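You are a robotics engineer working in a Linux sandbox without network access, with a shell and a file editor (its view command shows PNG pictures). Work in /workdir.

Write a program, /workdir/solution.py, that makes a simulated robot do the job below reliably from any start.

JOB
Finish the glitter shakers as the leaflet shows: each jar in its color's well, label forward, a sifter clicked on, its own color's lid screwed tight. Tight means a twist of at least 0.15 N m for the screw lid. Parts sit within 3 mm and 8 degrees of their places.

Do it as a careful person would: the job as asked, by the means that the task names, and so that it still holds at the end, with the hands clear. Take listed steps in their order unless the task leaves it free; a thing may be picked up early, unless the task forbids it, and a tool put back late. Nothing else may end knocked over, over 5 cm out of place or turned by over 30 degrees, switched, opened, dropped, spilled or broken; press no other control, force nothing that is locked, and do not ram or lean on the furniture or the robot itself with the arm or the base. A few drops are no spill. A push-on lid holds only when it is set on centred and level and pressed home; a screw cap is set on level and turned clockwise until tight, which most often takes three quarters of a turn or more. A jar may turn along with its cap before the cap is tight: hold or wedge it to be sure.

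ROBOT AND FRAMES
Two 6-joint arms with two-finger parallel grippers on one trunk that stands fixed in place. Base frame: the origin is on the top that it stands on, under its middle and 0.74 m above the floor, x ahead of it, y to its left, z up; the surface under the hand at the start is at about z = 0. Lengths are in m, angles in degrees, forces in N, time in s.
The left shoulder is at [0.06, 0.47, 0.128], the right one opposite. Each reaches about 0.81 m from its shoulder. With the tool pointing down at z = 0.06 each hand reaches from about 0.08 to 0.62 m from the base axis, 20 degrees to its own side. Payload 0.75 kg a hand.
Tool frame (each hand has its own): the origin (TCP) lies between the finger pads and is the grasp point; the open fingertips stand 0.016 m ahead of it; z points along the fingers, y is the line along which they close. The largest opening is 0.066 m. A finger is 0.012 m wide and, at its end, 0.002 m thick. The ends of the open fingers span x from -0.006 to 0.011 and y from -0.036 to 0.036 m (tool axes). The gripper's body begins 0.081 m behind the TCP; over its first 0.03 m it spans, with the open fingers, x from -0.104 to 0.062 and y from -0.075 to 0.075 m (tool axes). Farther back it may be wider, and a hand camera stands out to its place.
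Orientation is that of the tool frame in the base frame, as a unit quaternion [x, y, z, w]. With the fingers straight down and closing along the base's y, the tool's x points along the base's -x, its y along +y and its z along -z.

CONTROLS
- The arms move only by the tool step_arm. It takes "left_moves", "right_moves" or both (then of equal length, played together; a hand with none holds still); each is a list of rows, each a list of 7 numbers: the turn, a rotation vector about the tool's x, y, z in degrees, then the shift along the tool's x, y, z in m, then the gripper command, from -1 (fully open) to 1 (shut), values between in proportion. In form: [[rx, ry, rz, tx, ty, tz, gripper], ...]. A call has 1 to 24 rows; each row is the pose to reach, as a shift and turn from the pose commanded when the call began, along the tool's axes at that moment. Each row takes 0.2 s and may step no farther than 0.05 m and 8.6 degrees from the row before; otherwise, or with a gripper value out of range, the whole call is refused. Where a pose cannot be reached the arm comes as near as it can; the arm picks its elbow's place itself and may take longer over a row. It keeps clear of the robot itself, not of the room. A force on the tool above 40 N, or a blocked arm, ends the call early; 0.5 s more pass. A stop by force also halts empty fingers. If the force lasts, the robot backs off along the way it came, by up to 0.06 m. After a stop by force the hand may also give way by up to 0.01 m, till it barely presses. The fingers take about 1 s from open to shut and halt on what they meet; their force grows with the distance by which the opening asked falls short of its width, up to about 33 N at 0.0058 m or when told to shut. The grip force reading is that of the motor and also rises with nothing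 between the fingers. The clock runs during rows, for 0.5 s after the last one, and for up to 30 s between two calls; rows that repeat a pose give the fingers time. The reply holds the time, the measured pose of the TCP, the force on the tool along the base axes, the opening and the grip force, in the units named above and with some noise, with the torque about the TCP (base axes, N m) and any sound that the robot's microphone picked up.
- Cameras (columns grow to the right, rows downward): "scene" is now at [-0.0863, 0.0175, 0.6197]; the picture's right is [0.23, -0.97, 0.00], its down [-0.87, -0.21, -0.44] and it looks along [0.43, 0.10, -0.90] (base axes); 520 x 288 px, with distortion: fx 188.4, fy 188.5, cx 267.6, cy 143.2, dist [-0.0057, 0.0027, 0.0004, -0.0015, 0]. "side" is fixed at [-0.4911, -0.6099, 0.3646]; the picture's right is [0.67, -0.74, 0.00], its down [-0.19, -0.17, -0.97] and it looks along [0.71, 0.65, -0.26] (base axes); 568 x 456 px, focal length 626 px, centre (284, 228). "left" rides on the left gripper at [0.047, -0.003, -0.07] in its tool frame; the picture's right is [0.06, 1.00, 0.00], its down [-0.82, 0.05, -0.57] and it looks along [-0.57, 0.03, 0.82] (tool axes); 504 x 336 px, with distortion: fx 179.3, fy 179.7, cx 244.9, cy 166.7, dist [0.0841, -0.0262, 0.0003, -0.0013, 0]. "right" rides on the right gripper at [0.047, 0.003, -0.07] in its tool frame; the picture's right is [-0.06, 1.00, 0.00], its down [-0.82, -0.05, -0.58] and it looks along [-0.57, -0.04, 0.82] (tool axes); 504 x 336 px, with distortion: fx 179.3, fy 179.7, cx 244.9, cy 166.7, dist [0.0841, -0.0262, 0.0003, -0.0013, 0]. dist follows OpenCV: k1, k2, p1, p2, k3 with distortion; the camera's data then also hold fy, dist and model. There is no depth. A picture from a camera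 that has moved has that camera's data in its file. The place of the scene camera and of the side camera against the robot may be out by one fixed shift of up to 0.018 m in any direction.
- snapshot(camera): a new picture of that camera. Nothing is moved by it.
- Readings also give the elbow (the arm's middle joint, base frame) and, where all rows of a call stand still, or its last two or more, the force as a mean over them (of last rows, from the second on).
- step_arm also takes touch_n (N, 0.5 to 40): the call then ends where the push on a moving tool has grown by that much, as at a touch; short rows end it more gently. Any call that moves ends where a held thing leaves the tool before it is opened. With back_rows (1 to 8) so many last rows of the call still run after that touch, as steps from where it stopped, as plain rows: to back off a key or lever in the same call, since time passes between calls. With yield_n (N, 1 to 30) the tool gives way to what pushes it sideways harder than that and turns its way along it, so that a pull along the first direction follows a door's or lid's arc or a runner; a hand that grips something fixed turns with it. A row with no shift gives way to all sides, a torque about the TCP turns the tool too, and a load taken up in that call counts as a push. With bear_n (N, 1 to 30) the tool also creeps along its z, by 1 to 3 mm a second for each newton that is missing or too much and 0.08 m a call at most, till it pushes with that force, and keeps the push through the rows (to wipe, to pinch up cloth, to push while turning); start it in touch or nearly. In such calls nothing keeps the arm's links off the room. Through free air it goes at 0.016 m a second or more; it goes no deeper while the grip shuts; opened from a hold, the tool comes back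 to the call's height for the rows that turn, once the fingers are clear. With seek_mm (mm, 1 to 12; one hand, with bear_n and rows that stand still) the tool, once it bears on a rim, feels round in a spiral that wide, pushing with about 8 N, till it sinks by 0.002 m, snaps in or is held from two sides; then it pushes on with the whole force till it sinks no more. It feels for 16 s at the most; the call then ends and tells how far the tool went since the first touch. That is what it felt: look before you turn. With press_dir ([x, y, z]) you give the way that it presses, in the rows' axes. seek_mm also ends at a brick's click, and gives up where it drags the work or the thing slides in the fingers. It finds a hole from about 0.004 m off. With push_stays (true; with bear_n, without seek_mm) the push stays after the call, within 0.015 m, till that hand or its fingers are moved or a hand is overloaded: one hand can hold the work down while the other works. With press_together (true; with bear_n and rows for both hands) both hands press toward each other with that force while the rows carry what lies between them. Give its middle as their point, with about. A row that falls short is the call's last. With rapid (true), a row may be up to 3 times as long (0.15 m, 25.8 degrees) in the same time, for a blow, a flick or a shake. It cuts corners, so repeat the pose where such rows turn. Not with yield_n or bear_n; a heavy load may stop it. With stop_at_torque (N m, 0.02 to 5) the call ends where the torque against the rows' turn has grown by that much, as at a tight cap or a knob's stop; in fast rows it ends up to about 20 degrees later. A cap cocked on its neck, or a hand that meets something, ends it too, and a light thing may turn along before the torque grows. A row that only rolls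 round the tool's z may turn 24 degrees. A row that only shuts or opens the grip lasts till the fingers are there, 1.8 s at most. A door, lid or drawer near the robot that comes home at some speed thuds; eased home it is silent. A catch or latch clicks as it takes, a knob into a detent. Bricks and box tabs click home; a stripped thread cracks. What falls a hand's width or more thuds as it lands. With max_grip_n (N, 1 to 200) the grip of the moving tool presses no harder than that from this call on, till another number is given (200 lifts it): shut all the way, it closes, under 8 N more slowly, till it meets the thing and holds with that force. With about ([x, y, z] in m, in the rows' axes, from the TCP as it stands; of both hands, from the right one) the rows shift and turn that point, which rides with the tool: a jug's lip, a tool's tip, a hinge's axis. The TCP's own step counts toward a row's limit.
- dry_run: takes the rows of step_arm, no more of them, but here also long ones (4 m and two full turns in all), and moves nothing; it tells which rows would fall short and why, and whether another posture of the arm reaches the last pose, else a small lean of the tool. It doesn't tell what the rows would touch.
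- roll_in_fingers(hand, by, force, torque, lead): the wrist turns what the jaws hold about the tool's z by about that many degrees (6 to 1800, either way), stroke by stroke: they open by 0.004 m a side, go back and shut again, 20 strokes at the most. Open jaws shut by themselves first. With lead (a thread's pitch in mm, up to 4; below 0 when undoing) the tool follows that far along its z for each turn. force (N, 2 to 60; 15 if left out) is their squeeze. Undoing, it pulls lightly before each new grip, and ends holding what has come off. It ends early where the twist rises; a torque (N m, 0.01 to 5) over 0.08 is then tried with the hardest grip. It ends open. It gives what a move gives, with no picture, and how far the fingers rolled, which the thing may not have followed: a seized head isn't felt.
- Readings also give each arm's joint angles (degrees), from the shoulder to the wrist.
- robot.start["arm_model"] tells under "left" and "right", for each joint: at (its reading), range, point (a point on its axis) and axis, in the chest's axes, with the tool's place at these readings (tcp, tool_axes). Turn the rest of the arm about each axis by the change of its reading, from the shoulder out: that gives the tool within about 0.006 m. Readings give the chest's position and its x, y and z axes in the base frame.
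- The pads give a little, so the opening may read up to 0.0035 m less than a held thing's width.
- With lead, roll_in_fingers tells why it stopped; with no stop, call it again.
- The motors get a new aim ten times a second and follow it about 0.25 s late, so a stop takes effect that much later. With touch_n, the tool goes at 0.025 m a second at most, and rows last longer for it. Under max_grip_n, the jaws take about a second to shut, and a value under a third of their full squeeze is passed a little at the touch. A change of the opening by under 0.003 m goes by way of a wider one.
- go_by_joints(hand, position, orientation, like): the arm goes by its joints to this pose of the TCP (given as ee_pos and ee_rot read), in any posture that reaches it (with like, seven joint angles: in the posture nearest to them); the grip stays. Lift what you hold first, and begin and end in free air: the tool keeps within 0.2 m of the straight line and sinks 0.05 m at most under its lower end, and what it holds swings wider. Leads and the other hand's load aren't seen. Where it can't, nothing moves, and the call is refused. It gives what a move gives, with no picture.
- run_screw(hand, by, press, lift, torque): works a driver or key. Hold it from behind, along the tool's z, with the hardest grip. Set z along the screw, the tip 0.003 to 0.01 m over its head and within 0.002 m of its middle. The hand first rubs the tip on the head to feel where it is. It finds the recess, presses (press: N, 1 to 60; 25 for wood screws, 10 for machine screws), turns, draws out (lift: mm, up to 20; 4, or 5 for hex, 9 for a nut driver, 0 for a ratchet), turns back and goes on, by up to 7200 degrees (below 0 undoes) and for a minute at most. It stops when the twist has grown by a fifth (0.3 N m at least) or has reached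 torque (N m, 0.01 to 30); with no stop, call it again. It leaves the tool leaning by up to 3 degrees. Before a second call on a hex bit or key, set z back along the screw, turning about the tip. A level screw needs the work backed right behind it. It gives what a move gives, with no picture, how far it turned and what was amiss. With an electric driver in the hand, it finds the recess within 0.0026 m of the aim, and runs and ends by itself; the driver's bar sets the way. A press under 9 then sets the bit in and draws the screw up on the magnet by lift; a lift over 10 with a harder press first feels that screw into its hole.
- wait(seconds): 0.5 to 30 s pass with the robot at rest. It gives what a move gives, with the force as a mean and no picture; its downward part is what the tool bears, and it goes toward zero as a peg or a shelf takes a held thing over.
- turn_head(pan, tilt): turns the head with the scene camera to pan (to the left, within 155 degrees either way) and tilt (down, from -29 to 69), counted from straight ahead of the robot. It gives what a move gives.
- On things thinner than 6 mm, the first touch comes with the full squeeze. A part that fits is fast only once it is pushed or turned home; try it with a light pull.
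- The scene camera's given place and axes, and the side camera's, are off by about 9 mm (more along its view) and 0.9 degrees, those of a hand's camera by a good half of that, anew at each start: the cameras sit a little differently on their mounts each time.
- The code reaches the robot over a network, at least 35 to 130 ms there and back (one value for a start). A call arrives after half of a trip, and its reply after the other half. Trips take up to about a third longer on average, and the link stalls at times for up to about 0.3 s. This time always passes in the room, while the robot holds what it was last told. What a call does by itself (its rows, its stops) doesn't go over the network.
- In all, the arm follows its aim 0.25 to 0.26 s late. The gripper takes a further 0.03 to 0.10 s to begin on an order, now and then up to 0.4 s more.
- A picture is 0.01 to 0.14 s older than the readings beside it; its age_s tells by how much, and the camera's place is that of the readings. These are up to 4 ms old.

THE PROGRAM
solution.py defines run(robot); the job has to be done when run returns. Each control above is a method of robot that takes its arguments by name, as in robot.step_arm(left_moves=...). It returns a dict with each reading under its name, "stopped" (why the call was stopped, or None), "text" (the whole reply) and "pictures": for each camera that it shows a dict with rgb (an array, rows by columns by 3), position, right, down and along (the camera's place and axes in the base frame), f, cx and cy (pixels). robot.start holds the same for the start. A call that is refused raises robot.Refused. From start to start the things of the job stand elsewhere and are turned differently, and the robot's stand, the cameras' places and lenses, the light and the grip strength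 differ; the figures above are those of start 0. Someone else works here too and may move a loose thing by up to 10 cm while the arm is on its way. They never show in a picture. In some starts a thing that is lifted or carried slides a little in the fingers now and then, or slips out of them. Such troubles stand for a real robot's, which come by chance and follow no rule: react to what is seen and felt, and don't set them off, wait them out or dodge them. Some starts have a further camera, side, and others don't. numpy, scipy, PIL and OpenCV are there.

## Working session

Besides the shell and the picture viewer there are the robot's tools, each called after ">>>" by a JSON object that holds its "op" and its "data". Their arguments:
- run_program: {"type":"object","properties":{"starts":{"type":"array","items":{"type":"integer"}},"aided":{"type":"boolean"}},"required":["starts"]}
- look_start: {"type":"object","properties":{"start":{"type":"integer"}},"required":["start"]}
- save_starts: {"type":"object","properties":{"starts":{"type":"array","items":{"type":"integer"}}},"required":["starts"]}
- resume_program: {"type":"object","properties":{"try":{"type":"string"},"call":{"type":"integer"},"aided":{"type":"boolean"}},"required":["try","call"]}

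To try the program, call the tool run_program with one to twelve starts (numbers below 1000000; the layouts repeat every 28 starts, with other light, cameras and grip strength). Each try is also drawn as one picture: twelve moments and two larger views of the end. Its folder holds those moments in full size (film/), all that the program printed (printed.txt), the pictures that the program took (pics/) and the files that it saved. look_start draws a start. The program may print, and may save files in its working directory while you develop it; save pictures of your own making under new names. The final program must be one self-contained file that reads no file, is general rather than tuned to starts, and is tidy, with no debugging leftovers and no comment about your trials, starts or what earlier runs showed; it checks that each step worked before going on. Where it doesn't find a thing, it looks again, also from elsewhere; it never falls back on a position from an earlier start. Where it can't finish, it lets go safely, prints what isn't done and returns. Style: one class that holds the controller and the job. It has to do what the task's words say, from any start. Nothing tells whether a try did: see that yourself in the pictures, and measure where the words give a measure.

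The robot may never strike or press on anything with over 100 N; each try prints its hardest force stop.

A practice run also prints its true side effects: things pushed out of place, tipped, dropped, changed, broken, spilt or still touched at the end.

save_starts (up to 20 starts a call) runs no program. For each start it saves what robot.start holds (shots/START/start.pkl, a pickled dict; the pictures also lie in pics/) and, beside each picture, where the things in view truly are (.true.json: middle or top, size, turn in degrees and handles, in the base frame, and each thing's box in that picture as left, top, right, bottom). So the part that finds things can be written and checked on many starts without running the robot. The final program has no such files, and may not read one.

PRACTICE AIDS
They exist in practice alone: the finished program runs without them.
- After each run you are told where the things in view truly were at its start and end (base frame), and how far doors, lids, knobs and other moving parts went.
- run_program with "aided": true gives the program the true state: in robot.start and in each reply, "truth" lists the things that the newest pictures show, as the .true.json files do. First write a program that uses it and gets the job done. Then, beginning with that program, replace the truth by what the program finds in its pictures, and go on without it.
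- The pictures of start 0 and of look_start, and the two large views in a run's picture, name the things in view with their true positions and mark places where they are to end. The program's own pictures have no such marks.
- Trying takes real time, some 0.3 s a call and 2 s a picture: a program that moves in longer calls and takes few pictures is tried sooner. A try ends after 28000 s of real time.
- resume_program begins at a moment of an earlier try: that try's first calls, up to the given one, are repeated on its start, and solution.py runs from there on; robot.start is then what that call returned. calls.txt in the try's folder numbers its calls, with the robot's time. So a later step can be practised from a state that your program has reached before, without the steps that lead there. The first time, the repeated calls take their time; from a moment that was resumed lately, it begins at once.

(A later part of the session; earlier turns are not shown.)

>>> {"op": "run_program", "data": {"starts": [86,87,88,93,98,100,102,103,104,109,110,111], "aided": true}}

```text
start 86: the program ran to its end; ended at 709 s after 511 calls; force stops 0; side effects: glitter sifter is still touched; glitter jar purple is still touched; picture: runs/011_start86/film.png
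truly, at the start (base frame, m): shaker caddy middle [0.295, -0.052, 0.019], turned 1.0 degrees; glitter jar middle [0.315, 0.291, 0.048], turned 89.0 degrees; glitter jar middle [0.169, 0.248, 0.044], turned -105.0 degrees; glitter jar middle [0.445, 0.105, 0.044], turned -176.0 degrees; glitter jar middle [0.505, 0.377, 0.044], turned 67.0 degrees; sifter middle [0.241, -0.216, 0.009], turned 132.0 degrees; screw lid middle [0.083, -0.125, 0.011], turned 151.0 degrees; sifter middle [0.276, 0.135, 0.005], turned -35.0 degrees; screw lid middle [0.163, -0.181, 0.011], turned -95.0 degrees; sifter middle [0.451, -0.31, 0.009], turned -113.0 degrees; screw lid middle [0.326, -0.206, 0.015], turned 121.0 degrees; sifter middle [0.458, -0.243, 0.009], turned -76.0 degrees; screw lid middle [0.634, -0.279, 0.011], turned 158.0 degrees; lid tray middle [0.365, -0.235, 0.005], turned -90.0 degrees; teal t-shirt middle [0.443, -0.471, 0.032], its own corners (two of the hem, then the upper outer ends) [[0.364, -0.475, 0.001], [0.436, -0.467, 0.001], [0.492, -0.569, 0.001], [0.388, -0.394, 0.001]], the middle of its top edge [0.527, -0.493, 0.005], 20% lying open; shaker leaflet middle [0.62, 0.045, 0.133], turned -90.0 degrees
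truly, at the end (base frame, m): shaker caddy middle [0.295, -0.052, 0.019], turned 1.0 degrees; glitter jar middle [0.188, -0.055, 0.054], turned 1.0 degrees; glitter jar middle [0.26, -0.054, 0.054], turned 1.0 degrees; glitter jar middle [0.331, -0.051, 0.054], turned -3.0 degrees; glitter jar middle [0.404, -0.049, 0.053], turned 0.0 degrees; sifter middle [0.408, -0.048, 0.102], turned -91.0 degrees; screw lid middle [0.083, -0.125, 0.011], turned 151.0 degrees; sifter middle [0.26, -0.054, 0.094], turned -151.0 degrees; screw lid middle [0.163, -0.181, 0.011], turned -95.0 degrees; sifter middle [0.45, -0.31, 0.009], turned -113.0 degrees; screw lid middle [0.325, -0.206, 0.015], turned 121.0 degrees; sifter middle [0.331, -0.051, 0.094], turned -45.0 degrees; screw lid middle [0.634, -0.279, 0.011], turned 158.0 degrees; lid tray middle [0.364, -0.235, 0.005], turned -90.0 degrees; shaker leaflet middle [0.62, 0.045, 0.133], turned -90.0 degrees; jar tray middle [0.352, 0.326, 0.005], turned -90.0 degrees
Traceback (most recent call last):
  File "solution.py", line 1830, in work
    self.recover(last)
    ~~~~~~~~~~~~^^^^^^
  File "solution.py", line 1920, in recover
    if len(s.notes) > MOST_TROUBLES: raise SystemError('too many troubles')
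                                     ^^^^^^^^^^^^^^^^^^^^^^^^^^^^^^^^^^^^^^
SystemError: too many troubles
6 home; #86 the pink jar didn't go into its well; #117 the jar slipped out of the fingers; #323 the sifter didn't click onto the pink jar; #367 the sifter didn't click onto the pink jar; #378 the sifter slipped out of the fingers; #467 the sifter didn't click onto the purple jar; #511 the sifter didn't click onto the purple jar

start 87: the program ran to its end; ended at 1057 s after 717 calls; force stops 0; side effects: none; picture: runs/011_start87/film.png
truly, at the start (base frame, m): shaker caddy middle [0.328, 0.067, 0.019], turned -90.0 degrees; glitter jar middle [0.503, 0.398, 0.044], turned 57.0 degrees; glitter jar middle [0.275, 0.499, 0.044], turned -10.0 degrees; glitter jar middle [0.223, 0.326, 0.044], turned -112.0 degrees; glitter jar middle [0.352, 0.486, 0.044], turned -75.0 degrees; sifter middle [0.474, -0.311, 0.009], turned 22.0 degrees; screw lid middle [0.237, -0.032, 0.011], turned 130.0 degrees; sifter middle [0.193, 0.059, 0.005], turned -39.0 degrees; screw lid middle [0.182, -0.11, 0.011], turned -64.0 degrees; sifter middle [0.478, -0.243, 0.009], turned -11.0 degrees; screw lid middle [0.108, -0.109, 0.011], turned 122.0 degrees; sifter middle [0.551, -0.267, 0.005], turned 160.0 degrees; screw lid middle [0.457, -0.014, 0.011], turned -23.0 degrees; lid tray middle [0.365, -0.235, 0.005], turned -90.0 degrees; jar tray middle [0.36, 0.335, 0.005], turned -90.0 degrees; shaker leaflet middle [0.62, 0.05, 0.133], turned -90.0 degrees
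truly, at the end (base frame, m): shaker caddy middle [0.328, 0.067, 0.019], turned -90.0 degrees; glitter jar middle [0.328, 0.175, 0.054], turned -93.0 degrees; glitter jar middle [0.328, 0.103, 0.054], turned -94.0 degrees; glitter jar middle [0.328, 0.031, 0.054], turned -94.0 degrees; glitter jar middle [0.329, -0.041, 0.054], turned -94.0 degrees; sifter middle [0.328, 0.103, 0.094], turned 3.0 degrees; screw lid middle [0.328, 0.175, 0.091], turned 65.0 degrees; sifter middle [0.328, 0.175, 0.094], turned -20.0 degrees; screw lid middle [0.328, 0.103, 0.091], turned 122.0 degrees; sifter middle [0.329, -0.041, 0.094], turned 30.0 degrees; screw lid middle [0.328, 0.031, 0.091], turned -11.0 degrees; sifter middle [0.328, 0.031, 0.094], turned -141.0 degrees; screw lid middle [0.329, -0.041, 0.091], turned 159.0 degrees; purple sock middle [0.063, -0.79, 0.004], its own corners (two of the hem, then the upper outer ends) [[0.162, -0.683, 0.005], [0.009, -0.752, 0.005], [-0.002, -0.927, 0.006], [0.055, -0.927, 0.007]], the middle of its top edge [0.081, -0.767, 0.001], 100% lying open; purple sock middle [0.283, -0.79, 0.004], its own corners (two of the hem, then the upper outer ends) [[0.382, -0.682, 0.005], [0.229, -0.752, 0.005], [0.218, -0.927, 0.006], [0.275, -0.927, 0.007]], the middle of its top edge [0.301, -0.767, 0.001], 100% lying open
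12 home; #422 the green lid didn't go onto its jar; #607 the purple lid didn't go onto its jar

start 88: the program ran to its end; ended at 980 s after 647 calls; force stops 0; side effects: none; picture: runs/011_start88/film.png
truly, at the start (base frame, m): shaker caddy middle [0.294, 0.071, 0.019], turned 50.0 degrees; glitter jar middle [0.398, 0.5, 0.044], turned -180.0 degrees; glitter jar middle [0.435, 0.266, 0.048], turned -55.0 degrees; glitter jar middle [0.45, 0.371, 0.048], turned -176.0 degrees; glitter jar middle [0.233, 0.332, 0.044], turned 160.0 degrees; sifter middle [0.391, -0.163, 0.009], turned -56.0 degrees; screw lid middle [0.359, -0.242, 0.015], turned -91.0 degrees; sifter middle [0.244, -0.298, 0.009], turned -8.0 degrees; screw lid middle [0.471, 0.084, 0.011], turned -28.0 degrees; sifter middle [0.118, -0.208, 0.005], turned 139.0 degrees; screw lid middle [0.469, -0.086, 0.011], turned 55.0 degrees; sifter middle [0.573, -0.313, 0.005], turned 157.0 degrees; screw lid middle [0.436, -0.266, 0.015], turned 44.0 degrees; lid tray middle [0.365, -0.235, 0.005], turned -90.0 degrees; shaker leaflet middle [0.62, 0.05, 0.133], turned -90.0 degrees; jar tray middle [0.396, 0.332, 0.005], turned -90.0 degrees
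truly, at the end (base frame, m): shaker caddy middle [0.294, 0.071, 0.019], turned 50.0 degrees; glitter jar middle [0.225, -0.012, 0.054], turned 47.0 degrees; glitter jar middle [0.272, 0.043, 0.054], turned 47.0 degrees; glitter jar middle [0.317, 0.099, 0.054], turned 47.0 degrees; glitter jar middle [0.363, 0.154, 0.054], turned 46.0 degrees; sifter middle [0.272, 0.043, 0.094], turned 16.0 degrees; screw lid middle [0.225, -0.012, 0.091], turned 115.0 degrees; sifter middle [0.363, 0.154, 0.094], turned 19.0 degrees; screw lid middle [0.272, 0.043, 0.091], turned 133.0 degrees; screw lid middle [0.317, 0.099, 0.091], turned -64.0 degrees; sifter middle [0.317, 0.099, 0.094], turned -114.0 degrees; screw lid middle [0.363, 0.154, 0.091], turned -83.0 degrees; purple sock middle [0.063, -0.79, 0.004], its own corners (two of the hem, then the upper outer ends) [[0.162, -0.683, 0.005], [0.009, -0.752, 0.005], [-0.002, -0.927, 0.006], [0.055, -0.927, 0.007]], the middle of its top edge [0.081, -0.767, 0.001], 100% lying open; purple sock middle [0.283, -0.79, 0.004], its own corners (two of the hem, then the upper outer ends) [[0.382, -0.682, 0.005], [0.229, -0.752, 0.005], [0.218, -0.927, 0.006], [0.275, -0.927, 0.007]], the middle of its top edge [0.301, -0.767, 0.001], 100% lying open
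12 home; #540 the purple lid didn't go onto its jar

start 93: the program ran to its end; ended at 1205 s after 828 calls; force stops 0; side effects: none; picture: runs/011_start93/film.png
truly, at the start (base frame, m): shaker caddy middle [0.244, 0.133, 0.019], turned 156.0 degrees; glitter jar middle [0.222, 0.439, 0.053], turned 3.0 degrees; glitter jar middle [0.264, 0.458, 0.048], turned 8.0 degrees; glitter jar middle [0.299, 0.358, 0.048], turned -149.0 degrees; glitter jar middle [0.435, 0.302, 0.044], turned -15.0 degrees; sifter middle [0.405, -0.033, 0.005], turned 39.0 degrees; screw lid middle [0.205, -0.345, 0.011], turned 178.0 degrees; sifter middle [0.428, -0.207, 0.009], turned 86.0 degrees; screw lid middle [0.323, -0.027, 0.011], turned 112.0 degrees; sifter middle [0.519, -0.253, 0.005], turned 111.0 degrees; screw lid middle [0.271, -0.182, 0.015], turned -6.0 degrees; sifter middle [0.297, -0.119, 0.009], turned -109.0 degrees; screw lid middle [0.344, -0.192, 0.015], turned 99.0 degrees; lid tray middle [0.315, -0.185, 0.005], turned -90.0 degrees; teal t-shirt middle [0.393, -0.421, 0.032], its own corners (two of the hem, then the upper outer ends) [[0.314, -0.425, 0.001], [0.386, -0.417, 0.001], [0.442, -0.519, 0.001], [0.338, -0.344, 0.001]], the middle of its top edge [0.477, -0.443, 0.005], 20% lying open; shaker leaflet middle [0.57, 0.1, 0.133], turned -90.0 degrees
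truly, at the end (base frame, m): shaker caddy middle [0.244, 0.133, 0.019], turned 156.0 degrees; glitter jar middle [0.343, 0.089, 0.054], turned 152.0 degrees; glitter jar middle [0.277, 0.118, 0.054], turned 152.0 degrees; glitter jar middle [0.211, 0.147, 0.054], turned 152.0 degrees; glitter jar middle [0.145, 0.176, 0.054], turned 152.0 degrees; sifter middle [0.343, 0.089, 0.094], turned 54.0 degrees; screw lid middle [0.343, 0.089, 0.091], turned 25.0 degrees; sifter middle [0.145, 0.176, 0.094], turned 130.0 degrees; screw lid middle [0.277, 0.118, 0.091], turned -74.0 degrees; sifter middle [0.211, 0.147, 0.094], turned 161.0 degrees; screw lid middle [0.211, 0.147, 0.091], turned -162.0 degrees; sifter middle [0.277, 0.118, 0.094], turned -99.0 degrees; screw lid middle [0.145, 0.176, 0.091], turned -63.0 degrees; purple sock middle [0.233, -0.74, 0.004], its own corners (two of the hem, then the upper outer ends) [[0.332, -0.633, 0.005], [0.178, -0.702, 0.005], [0.168, -0.877, 0.006], [0.225, -0.877, 0.007]], the middle of its top edge [0.251, -0.717, 0.001], 100% lying open; purple sock middle [0.013, -0.74, 0.004], its own corners (two of the hem, then the upper outer ends) [[0.112, -0.633, 0.005], [-0.042, -0.702, 0.005], [-0.052, -0.877, 0.006], [0.005, -0.877, 0.007]], the middle of its top edge [0.031, -0.717, 0.001], 100% lying open
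12 home; #137 the jar isn't where it was; #427 the white lid didn't go onto its jar; #652 the lid isn't where it was; #710 the purple lid didn't go onto its jar; #744 the purple lid didn't go onto its jar

start 98: the program ran to its end; ended at 1050 s after 752 calls; force stops 0; side effects: none; picture: runs/011_start98/film.png
truly, at the start (base frame, m): shaker caddy middle [0.272, 0.014, 0.019], turned -91.0 degrees; glitter jar middle [0.502, 0.256, 0.044], turned -135.0 degrees; glitter jar middle [0.145, 0.249, 0.044], turned -97.0 degrees; glitter jar middle [0.258, 0.469, 0.044], turned -22.0 degrees; glitter jar middle [0.179, 0.097, 0.044], turned 13.0 degrees; sifter middle [0.026, -0.166, 0.005], turned -124.0 degrees; screw lid middle [0.306, -0.311, 0.015], turned 175.0 degrees; sifter middle [0.395, -0.077, 0.005], turned -9.0 degrees; screw lid middle [0.209, -0.42, 0.011], turned -95.0 degrees; sifter middle [0.143, -0.021, 0.005], turned -51.0 degrees; screw lid middle [0.416, -0.262, 0.015], turned -155.0 degrees; sifter middle [0.384, 0.109, 0.005], turned 5.0 degrees; screw lid middle [0.01, -0.327, 0.011], turned 72.0 degrees; lid tray middle [0.315, -0.285, 0.005], turned -90.0 degrees; jar tray middle [0.31, 0.285, 0.005], turned -90.0 degrees; shaker leaflet middle [0.57, 0.0, 0.133], turned -90.0 degrees
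truly, at the end (base frame, m): shaker caddy middle [0.272, 0.014, 0.019], turned -91.0 degrees; glitter jar middle [0.274, 0.122, 0.054], turned -95.0 degrees; glitter jar middle [0.273, 0.05, 0.054], turned -95.0 degrees; glitter jar middle [0.271, -0.022, 0.054], turned -94.0 degrees; glitter jar middle [0.27, -0.094, 0.054], turned -95.0 degrees; sifter middle [0.27, -0.094, 0.094], turned -180.0 degrees; screw lid middle [0.274, 0.122, 0.091], turned 55.0 degrees; sifter middle [0.271, -0.022, 0.094], turned -5.0 degrees; screw lid middle [0.273, 0.05, 0.091], turned 76.0 degrees; sifter middle [0.274, 0.122, 0.094], turned -29.0 degrees; screw lid middle [0.271, -0.022, 0.091], turned 65.0 degrees; sifter middle [0.273, 0.05, 0.094], turned -17.0 degrees; screw lid middle [0.27, -0.094, 0.091], turned -175.0 degrees; purple sock middle [0.233, -0.84, 0.004], its own corners (two of the hem, then the upper outer ends) [[0.332, -0.732, 0.005], [0.179, -0.802, 0.005], [0.168, -0.977, 0.006], [0.225, -0.977, 0.007]], the middle of its top edge [0.251, -0.817, 0.001], 100% lying open; purple sock middle [0.013, -0.84, 0.004], its own corners (two of the hem, then the upper outer ends) [[0.112, -0.733, 0.005], [-0.041, -0.802, 0.005], [-0.052, -0.977, 0.006], [0.005, -0.977, 0.007]], the middle of its top edge [0.031, -0.817, 0.001], 100% lying open; teal t-shirt middle [0.393, -0.52, 0.032], its own corners (two of the hem, then the upper outer ends) [[0.314, -0.525, 0.001], [0.386, -0.516, 0.001], [0.443, -0.619, 0.001], [0.338, -0.444, 0.001]], the middle of its top edge [0.477, -0.543, 0.005], 20% lying open
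12 home; #111 the green jar didn't go into its well; #204 the pink jar didn't go into its well; #394 the sifter slipped out of the fingers; #495 the fingers met something on their way down to the lid; #648 the lid isn't where it was

start 100: the program ran to its end; ended at 975 s after 612 calls; force stops 0; side effects: none; picture: runs/011_start100/film.png
truly, at the start (base frame, m): shaker caddy middle [0.28, 0.1, 0.019], turned -90.0 degrees; glitter jar middle [0.356, 0.504, 0.044], turned 13.0 degrees; glitter jar middle [0.394, 0.432, 0.048], turned -16.0 degrees; glitter jar middle [0.182, 0.192, 0.044], turned -39.0 degrees; glitter jar middle [0.101, 0.149, 0.044], turned 146.0 degrees; sifter middle [0.08, -0.298, 0.005], turned 99.0 degrees; screw lid middle [0.213, -0.137, 0.015], turned -120.0 degrees; sifter middle [0.004, -0.079, 0.005], turned 97.0 degrees; screw lid middle [0.389, -0.03, 0.011], turned -58.0 degrees; sifter middle [0.307, -0.128, 0.009], turned -147.0 degrees; screw lid middle [0.155, -0.054, 0.011], turned -100.0 degrees; sifter middle [0.162, -0.341, 0.005], turned -90.0 degrees; screw lid middle [0.485, -0.152, 0.011], turned 4.0 degrees; lid tray middle [0.315, -0.185, 0.005], turned -90.0 degrees; shaker leaflet middle [0.57, 0.1, 0.133], turned -90.0 degrees; jar tray middle [0.336, 0.377, 0.005], turned -97.0 degrees
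truly, at the end (base frame, m): shaker caddy middle [0.28, 0.1, 0.019], turned -90.0 degrees; glitter jar middle [0.28, 0.208, 0.054], turned -92.0 degrees; glitter jar middle [0.28, 0.136, 0.054], turned -94.0 degrees; glitter jar middle [0.28, 0.064, 0.054], turned -94.0 degrees; glitter jar middle [0.28, -0.008, 0.054], turned -94.0 degrees; sifter middle [0.28, 0.208, 0.094], turned 138.0 degrees; screw lid middle [0.28, 0.208, 0.091], turned 135.0 degrees; sifter middle [0.28, 0.136, 0.094], turned -47.0 degrees; screw lid middle [0.28, 0.136, 0.091], turned 172.0 degrees; sifter middle [0.28, -0.008, 0.094], turned -136.0 degrees; screw lid middle [0.28, 0.064, 0.091], turned 90.0 degrees; sifter middle [0.28, 0.064, 0.094], turned -43.0 degrees; screw lid middle [0.28, -0.008, 0.091], turned 51.0 degrees; purple sock middle [0.233, -0.74, 0.004], its own corners (two of the hem, then the upper outer ends) [[0.332, -0.633, 0.005], [0.178, -0.702, 0.005], [0.168, -0.877, 0.006], [0.225, -0.877, 0.007]], the middle of its top edge [0.251, -0.717, 0.001], 100% lying open; purple sock middle [0.013, -0.74, 0.004], its own corners (two of the hem, then the upper outer ends) [[0.112, -0.633, 0.005], [-0.042, -0.702, 0.005], [-0.052, -0.877, 0.006], [0.005, -0.877, 0.007]], the middle of its top edge [0.031, -0.717, 0.001], 100% lying open
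12 home;

start 102: the program ran to its end; ended at 971 s after 642 calls; force stops 0; side effects: none; picture: runs/011_start102/film.png
truly, at the start (base frame, m): shaker caddy middle [0.254, 0.083, 0.019], turned 168.0 degrees; glitter jar middle [0.221, 0.367, 0.044], turned 67.0 degrees; glitter jar middle [0.403, 0.278, 0.048], turned 49.0 degrees; glitter jar middle [0.521, 0.406, 0.044], turned -43.0 degrees; glitter jar middle [0.217, 0.205, 0.044], turned 109.0 degrees; sifter middle [0.437, -0.048, 0.005], turned 153.0 degrees; screw lid middle [0.163, -0.359, 0.011], turned -3.0 degrees; sifter middle [0.308, -0.31, 0.009], turned -110.0 degrees; screw lid middle [0.571, -0.281, 0.011], turned 55.0 degrees; sifter middle [0.147, -0.073, 0.005], turned 78.0 degrees; screw lid middle [0.275, -0.052, 0.011], turned 115.0 degrees; sifter middle [0.342, -0.079, 0.005], turned 86.0 degrees; screw lid middle [0.072, -0.16, 0.011], turned -12.0 degrees; lid tray middle [0.365, -0.235, 0.005], turned -90.0 degrees; jar tray middle [0.36, 0.335, 0.005], turned -90.0 degrees; shaker leaflet middle [0.613, 0.101, 0.133], turned -94.0 degrees
truly, at the end (base frame, m): shaker caddy middle [0.254, 0.082, 0.019], turned 168.0 degrees; glitter jar middle [0.36, 0.058, 0.054], turned 166.0 degrees; glitter jar middle [0.289, 0.075, 0.054], turned 165.0 degrees; glitter jar middle [0.219, 0.09, 0.054], turned 164.0 degrees; glitter jar middle [0.149, 0.104, 0.054], turned 166.0 degrees; sifter middle [0.219, 0.09, 0.094], turned -138.0 degrees; screw lid middle [0.36, 0.058, 0.091], turned -144.0 degrees; sifter middle [0.289, 0.075, 0.094], turned -57.0 degrees; screw lid middle [0.289, 0.075, 0.091], turned -22.0 degrees; sifter middle [0.149,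 0.104, 0.094], turned 75.0 degrees; screw lid middle [0.219, 0.09, 0.091], turned -69.0 degrees; sifter middle [0.36, 0.058, 0.094], turned -172.0 degrees; screw lid middle [0.149, 0.104, 0.091], turned 146.0 degrees; purple sock middle [0.063, -0.79, 0.004], its own corners (two of the hem, then the upper outer ends) [[0.162, -0.683, 0.005], [0.009, -0.752, 0.005], [-0.002, -0.927, 0.006], [0.055, -0.927, 0.007]], the middle of its top edge [0.081, -0.767, 0.001], 100% lying open; purple sock middle [0.283, -0.79, 0.004], its own corners (two of the hem, then the upper outer ends) [[0.382, -0.682, 0.005], [0.229, -0.752, 0.005], [0.218, -0.927, 0.006], [0.275, -0.927, 0.007]], the middle of its top edge [0.301, -0.767, 0.001], 100% lying open
12 home;

start 103: the program ran to its end; ended at 770 s after 531 calls; force stops 0; side effects: none; picture: runs/011_start103/film.png
truly, at the start (base frame, m): shaker caddy middle [0.23, 0.05, 0.019], turned -90.0 degrees; glitter jar middle [0.472, 0.335, 0.044], turned -98.0 degrees; glitter jar middle [0.025, 0.258, 0.044], turned -125.0 degrees; glitter jar middle [0.364, 0.096, 0.044], turned 117.0 degrees; glitter jar middle [0.052, 0.169, 0.044], turned -88.0 degrees; sifter middle [0.099, -0.113, 0.005], turned -151.0 degrees; screw lid middle [0.022, -0.143, 0.011], turned 161.0 degrees; sifter middle [0.206, -0.259, 0.009], turned -102.0 degrees; screw lid middle [0.333, -0.049, 0.011], turned 177.0 degrees; sifter middle [0.318, -0.291, 0.009], turned 179.0 degrees; screw lid middle [0.066, 0.078, 0.011], turned -11.0 degrees; sifter middle [0.386, -0.313, 0.009], turned -63.0 degrees; screw lid middle [0.146, -0.044, 0.011], turned -100.0 degrees; shaker leaflet middle [0.524, 0.055, 0.133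], turned -91.0 degrees; teal t-shirt middle [0.343, -0.471, 0.032], its own corners (two of the hem, then the upper outer ends) [[0.264, -0.475, 0.001], [0.336, -0.467, 0.001], [0.392, -0.569, 0.001], [0.288, -0.394, 0.001]], the middle of its top edge [0.427, -0.493, 0.005], 20% lying open; lid tray middle [0.265, -0.235, 0.005], turned -90.0 degrees
truly, at the end (base frame, m): shaker caddy middle [0.231, 0.049, 0.019], turned -90.0 degrees; glitter jar middle [0.231, 0.157, 0.054], turned -94.0 degrees; glitter jar middle [0.231, 0.086, 0.054], turned -93.0 degrees; glitter jar middle [0.23, 0.013, 0.054], turned -92.0 degrees; glitter jar middle [0.23, -0.06, 0.054], turned -92.0 degrees; sifter middle [0.231, 0.157, 0.094], turned -162.0 degrees; screw lid middle [0.231, 0.157, 0.091], turned 20.0 degrees; sifter middle [0.23, -0.06, 0.094], turned -89.0 degrees; screw lid middle [0.231, 0.086, 0.091], turned -21.0 degrees; sifter middle [0.23, 0.013, 0.094], turned -138.0 degrees; screw lid middle [0.23, 0.013, 0.091], turned -169.0 degrees; sifter middle [0.231, 0.086, 0.094], turned -160.0 degrees; screw lid middle [0.23, -0.06, 0.091], turned -42.0 degrees; purple sock middle [0.183, -0.79, 0.004], its own corners (two of the hem, then the upper outer ends) [[0.282, -0.683, 0.005], [0.128, -0.752, 0.005], [0.118, -0.927, 0.006], [0.175, -0.927, 0.007]], the middle of its top edge [0.201, -0.767, 0.001], 100% lying open; purple sock middle [-0.037, -0.79, 0.004], its own corners (two of the hem, then the upper outer ends) [[0.062, -0.683, 0.005], [-0.092, -0.752, 0.005], [-0.102, -0.927, 0.006], [-0.045, -0.927, 0.007]], the middle of its top edge [-0.019, -0.767, 0.001], 100% lying open; teal t-shirt middle [0.343, -0.471, 0.032], its own corners (two of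 the hem, then the upper outer ends) [[0.264, -0.475, 0.001], [0.336, -0.467, 0.001], [0.392, -0.569, 0.001], [0.288, -0.394, 0.001]], the middle of its top edge [0.427, -0.493, 0.005], 20% lying open
12 home;

start 104: the program ran to its end; ended at 1046 s after 623 calls; force stops 0; side effects: none; picture: runs/011_start104/film.png
truly, at the start (base frame, m): shaker caddy middle [0.191, 0.147, 0.019], turned -178.0 degrees; glitter jar middle [0.308, 0.394, 0.048], turned 162.0 degrees; glitter jar middle [0.413, 0.171, 0.044], turned 70.0 degrees; glitter jar middle [0.42, 0.299, 0.048], turned 88.0 degrees; glitter jar middle [0.406, 0.016, 0.044], turned 83.0 degrees; sifter middle [0.468, 0.026, 0.005], turned -72.0 degrees; screw lid middle [0.222, -0.107, 0.011], turned -145.0 degrees; sifter middle [0.465, -0.076, 0.005], turned 18.0 degrees; screw lid middle [0.557, -0.237, 0.011], turned 110.0 degrees; sifter middle [0.163, 0.049, 0.005], turned -68.0 degrees; screw lid middle [0.276, -0.211, 0.015], turned 5.0 degrees; sifter middle [0.222, -0.192, 0.01], turned 0.0 degrees; screw lid middle [0.292, -0.049, 0.011], turned 95.0 degrees; lid tray middle [0.365, -0.235, 0.005], turned -90.0 degrees; jar tray middle [0.36, 0.36, 0.005], turned -97.0 degrees; shaker leaflet middle [0.627, 0.055, 0.133], turned -90.0 degrees
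truly, at the end (base frame, m): shaker caddy middle [0.191, 0.147, 0.019], turned -178.0 degrees; glitter jar middle [0.3, 0.149, 0.054], turned -178.0 degrees; glitter jar middle [0.228, 0.149, 0.054], turned -177.0 degrees; glitter jar middle [0.154, 0.146, 0.054], turned -178.0 degrees; glitter jar middle [0.082, 0.144, 0.054], turned -178.0 degrees; sifter middle [0.082, 0.144, 0.094], turned -114.0 degrees; screw lid middle [0.271, -0.057, 0.011], turned -129.0 degrees; sifter middle [0.465, -0.076, 0.005], turned 18.0 degrees; screw lid middle [0.557, -0.237, 0.011], turned 110.0 degrees; sifter middle [0.154, 0.146, 0.094], turned -61.0 degrees; screw lid middle [0.279, -0.177, 0.027], turned -28.0 degrees; sifter middle [0.187, -0.047, 0.038], turned -7.0 degrees; screw lid middle [0.305, -0.03, 0.011], turned 85.0 degrees; purple sock middle [0.063, -0.79, 0.004], its own corners (two of the hem, then the upper outer ends) [[0.162, -0.683, 0.005], [0.008, -0.752, 0.005], [-0.002, -0.927, 0.006], [0.055, -0.927, 0.007]], the middle of its top edge [0.081, -0.767, 0.001], 100% lying open; purple sock middle [0.283, -0.79, 0.004], its own corners (two of the hem, then the upper outer ends) [[0.382, -0.683, 0.005], [0.228, -0.752, 0.005], [0.218, -0.927, 0.006], [0.275, -0.927, 0.007]], the middle of its top edge [0.301, -0.767, 0.001], 100% lying open
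6 home; #206 something is in the way of the sifter; #219 something is in the way of the sifter; #232 something is in the way of the sifter; #246 something is in the way of the sifter; #248 the sifter slipped out of the fingers

start 109: the program ran to its end; ended at 1154 s after 797 calls; force stops 0; side effects: none; picture: runs/011_start109/film.png
truly, at the start (base frame, m): shaker caddy middle [0.33, -0.066, 0.019], turned -93.0 degrees; glitter jar middle [0.185, 0.279, 0.044], turned -52.0 degrees; glitter jar middle [0.431, 0.035, 0.044], turned 50.0 degrees; glitter jar middle [0.523, 0.35, 0.044], turned 178.0 degrees; glitter jar middle [0.224, -0.055, 0.044], turned 31.0 degrees; sifter middle [0.352, -0.287, 0.009], turned 72.0 degrees; screw lid middle [0.085, -0.231, 0.011], turned -154.0 degrees; sifter middle [0.463, -0.034, 0.005], turned 7.0 degrees; screw lid middle [0.473, -0.409, 0.015], turned 164.0 degrees; sifter middle [0.151, -0.165, 0.005], turned -10.0 degrees; screw lid middle [0.272, -0.5, 0.011], turned -71.0 degrees; sifter middle [0.125, -0.361, 0.005], turned -60.0 degrees; screw lid middle [0.468, -0.204, 0.011], turned 61.0 degrees; lid tray middle [0.365, -0.335, 0.005], turned -90.0 degrees; jar tray middle [0.363, 0.225, 0.005], turned -89.0 degrees; shaker leaflet middle [0.623, -0.091, 0.133], turned -90.0 degrees
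truly, at the end (base frame, m): shaker caddy middle [0.33, -0.066, 0.019], turned -93.0 degrees; glitter jar middle [0.335, 0.041, 0.054], turned -91.0 degrees; glitter jar middle [0.332, -0.03, 0.054], turned -97.0 degrees; glitter jar middle [0.329, -0.102, 0.054], turned -96.0 degrees; glitter jar middle [0.326, -0.174, 0.054], turned -95.0 degrees; sifter middle [0.326, -0.174, 0.094], turned 83.0 degrees; screw lid middle [0.335, 0.041, 0.091], turned 17.0 degrees; sifter middle [0.332, -0.03, 0.094], turned 15.0 degrees; screw lid middle [0.332, -0.03, 0.091], turned 101.0 degrees; sifter middle [0.329, -0.102, 0.094], turned -31.0 degrees; screw lid middle [0.329, -0.102, 0.091], turned -169.0 degrees; sifter middle [0.335, 0.041, 0.094], turned -26.0 degrees; screw lid middle [0.326, -0.174, 0.091], turned -156.0 degrees; purple sock middle [0.063, -0.89, 0.004], its own corners (two of the hem, then the upper outer ends) [[0.162, -0.783, 0.005], [0.008, -0.852, 0.005], [-0.002, -1.027, 0.006], [0.055, -1.027, 0.007]], the middle of its top edge [0.081, -0.867, 0.001], 100% lying open; purple sock middle [0.283, -0.89, 0.004], its own corners (two of the hem, then the upper outer ends) [[0.382, -0.783, 0.005], [0.228, -0.852, 0.005], [0.218, -1.027, 0.006], [0.275, -1.027, 0.007]], the middle of its top edge [0.301, -0.867, 0.001], 100% lying open; teal t-shirt middle [0.443, -0.571, 0.032], its own corners (two of the hem, then the upper outer ends) [[0.364, -0.575, 0.001], [0.436, -0.567, 0.001], [0.492, -0.669, 0.001], [0.388, -0.494, 0.001]], the middle of its top edge [0.527, -0.593, 0.005], 20% lying open
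12 home; #131 the white jar didn't go into its well; #288 the fingers met something on their way down to the sifter; #475 the green lid didn't go onto its jar; #512 the green lid didn't go onto its jar; #547 the white lid didn't go onto its jar; #587 the white lid didn't go onto its jar

start 110: the program ran to its end; ended at 330 s after 202 calls; force stops 0; side effects: glitter jar pink is still touched; picture: runs/011_start110/film.png
truly, at the start (base frame, m): shaker caddy middle [0.331, -0.033, 0.019], turned -88.0 degrees; glitter jar middle [0.465, 0.007, 0.044], turned 38.0 degrees; glitter jar middle [0.432, 0.092, 0.044], turned -54.0 degrees; glitter jar middle [0.45, 0.229, 0.048], turned -3.0 degrees; glitter jar middle [0.096, -0.012, 0.044], turned 9.0 degrees; sifter middle [0.212, 0.043, 0.005], turned -105.0 degrees; screw lid middle [0.336, -0.282, 0.015], turned -56.0 degrees; sifter middle [0.208, -0.519, 0.005], turned 120.0 degrees; screw lid middle [0.059, -0.31, 0.011], turned 174.0 degrees; sifter middle [0.429, -0.155, 0.005], turned 147.0 degrees; screw lid middle [0.312, -0.371, 0.015], turned 111.0 degrees; sifter middle [0.257, -0.288, 0.009], turned 134.0 degrees; screw lid middle [0.089, -0.203, 0.011], turned 125.0 degrees; lid tray middle [0.365, -0.335, 0.005], turned -90.0 degrees; jar tray middle [0.377, 0.256, 0.005], turned -96.0 degrees; shaker leaflet middle [0.62, -0.05, 0.133], turned -90.0 degrees
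truly, at the end (base frame, m): shaker caddy middle [0.331, -0.033, 0.019], turned -88.0 degrees; glitter jar middle [0.195, 0.128, 0.044], turned 17.0 degrees; glitter jar middle [0.329, 0.002, 0.054], turned -87.0 degrees; glitter jar middle [0.45, 0.229, 0.048], turned -3.0 degrees; glitter jar middle [0.336, -0.141, 0.054], turned -90.0 degrees; sifter middle [0.212, 0.043, 0.005], turned -105.0 degrees; screw lid middle [0.336, -0.282, 0.015], turned -56.0 degrees; sifter middle [0.208, -0.519, 0.005], turned 120.0 degrees; screw lid middle [0.059, -0.31, 0.011], turned 174.0 degrees; sifter middle [0.429, -0.155, 0.005], turned 147.0 degrees; screw lid middle [0.312, -0.371, 0.015], turned 111.0 degrees; sifter middle [0.257, -0.288, 0.009], turned 134.0 degrees; screw lid middle [0.089, -0.203, 0.011], turned 125.0 degrees; jar tray middle [0.377, 0.256, 0.005], turned -96.0 degrees; purple sock middle [0.063, -0.89, 0.004], its own corners (two of the hem, then the upper outer ends) [[0.162, -0.783, 0.005], [0.009, -0.852, 0.005], [-0.002, -1.027, 0.006], [0.055, -1.027, 0.007]], the middle of its top edge [0.081, -0.867, 0.001], 100% lying open; purple sock middle [0.283, -0.89, 0.004], its own corners (two of the hem, then the upper outer ends) [[0.382, -0.782, 0.005], [0.229, -0.852, 0.005], [0.218, -1.027, 0.006], [0.275, -1.027, 0.007]], the middle of its top edge [0.301, -0.867, 0.001], 100% lying open
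Traceback (most recent call last):
  File "solution.py", line 1830, in work
    self.recover(last)
    ~~~~~~~~~~~~^^^^^^
  File "solution.py", line 1920, in recover
    if len(s.notes) > MOST_TROUBLES: raise SystemError('too many troubles')
                                     ^^^^^^^^^^^^^^^^^^^^^^^^^^^^^^^^^^^^^^
SystemError: too many troubles
2 home; #124 something is in the way of the jar; #137 something is in the way of the jar; #150 something is in the way of the jar; #163 something is in the way of the jar; #176 something is in the way of the jar; #189 something is in the way of the jar; #202 something is in the way of the jar

start 111: the program ran to its end; ended at 753 s after 610 calls; force stops 0; side effects: glitter lid green is still touched; picture: runs/011_start111/film.png
truly, at the start (base frame, m): shaker caddy middle [0.318, 0.052, 0.019], turned -89.0 degrees; glitter jar middle [0.11, 0.327, 0.044], turned 46.0 degrees; glitter jar middle [0.201, 0.106, 0.044], turned -121.0 degrees; glitter jar middle [0.325, 0.28, 0.048], turned 34.0 degrees; glitter jar middle [0.479, -0.01, 0.044], turned -80.0 degrees; sifter middle [0.078, -0.241, 0.005], turned 173.0 degrees; screw lid middle [0.345, -0.201, 0.015], turned -88.0 degrees; sifter middle [0.125, -0.043, 0.005], turned 137.0 degrees; screw lid middle [0.457, -0.079, 0.011], turned 110.0 degrees; sifter middle [0.326, -0.312, 0.009], turned -113.0 degrees; screw lid middle [0.259, -0.187, 0.015], turned 31.0 degrees; sifter middle [0.105, -0.163, 0.005], turned -21.0 degrees; screw lid middle [0.654, -0.225, 0.011], turned -4.0 degrees; lid tray middle [0.365, -0.235, 0.005], turned -90.0 degrees; shaker leaflet middle [0.626, 0.036, 0.133], turned -90.0 degrees; jar tray middle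 [0.357, 0.346, 0.005], turned -91.0 degrees
truly, at the end (base frame, m): shaker caddy middle [0.318, 0.052, 0.019], turned -89.0 degrees; glitter jar middle [0.317, 0.161, 0.054], turned -89.0 degrees; glitter jar middle [0.317, 0.088, 0.054], turned -87.0 degrees; glitter jar middle [0.32, 0.017, 0.054], turned -89.0 degrees; glitter jar middle [0.321, -0.056, 0.054], turned -89.0 degrees; sifter middle [0.321, -0.056, 0.094], turned 140.0 degrees; screw lid middle [0.345, -0.201, 0.015], turned -88.0 degrees; sifter middle [0.317, 0.161, 0.094], turned 167.0 degrees; screw lid middle [0.457, -0.079, 0.011], turned 110.0 degrees; sifter middle [0.317, 0.088, 0.094], turned -101.0 degrees; screw lid middle [0.321, 0.019, 0.109], turned 145.0 degrees; sifter middle [0.32, 0.017, 0.094], turned 24.0 degrees; screw lid middle [0.654, -0.225, 0.011], turned -4.0 degrees; lid tray middle [0.365, -0.235, 0.005], turned -90.0 degrees; shaker leaflet middle [0.626, 0.036, 0.133], turned -90.0 degrees; jar tray middle [0.357, 0.346, 0.005], turned -91.0 degrees
Traceback (most recent call last):
  File "solution.py", line 1830, in work
    self.recover(last)
    ~~~~~~~~~~~~^^^^^^
  File "solution.py", line 1920, in recover
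    if len(s.notes) > MOST_TROUBLES: raise SystemError('too many troubles')
                                     ^^^^^^^^^^^^^^^^^^^^^^^^^^^^^^^^^^^^^^
SystemError: too many troubles
8 home; #137 the fingers didn't get a good hold of the jar; #318 the sifter didn't click onto the green jar; #358 the sifter didn't click onto the green jar; #451 the sifter didn't click onto the green jar; #492 the sifter didn't click onto the green jar; #571 the green lid didn't go onto its jar; #610 the green lid didn't go onto its jar
```

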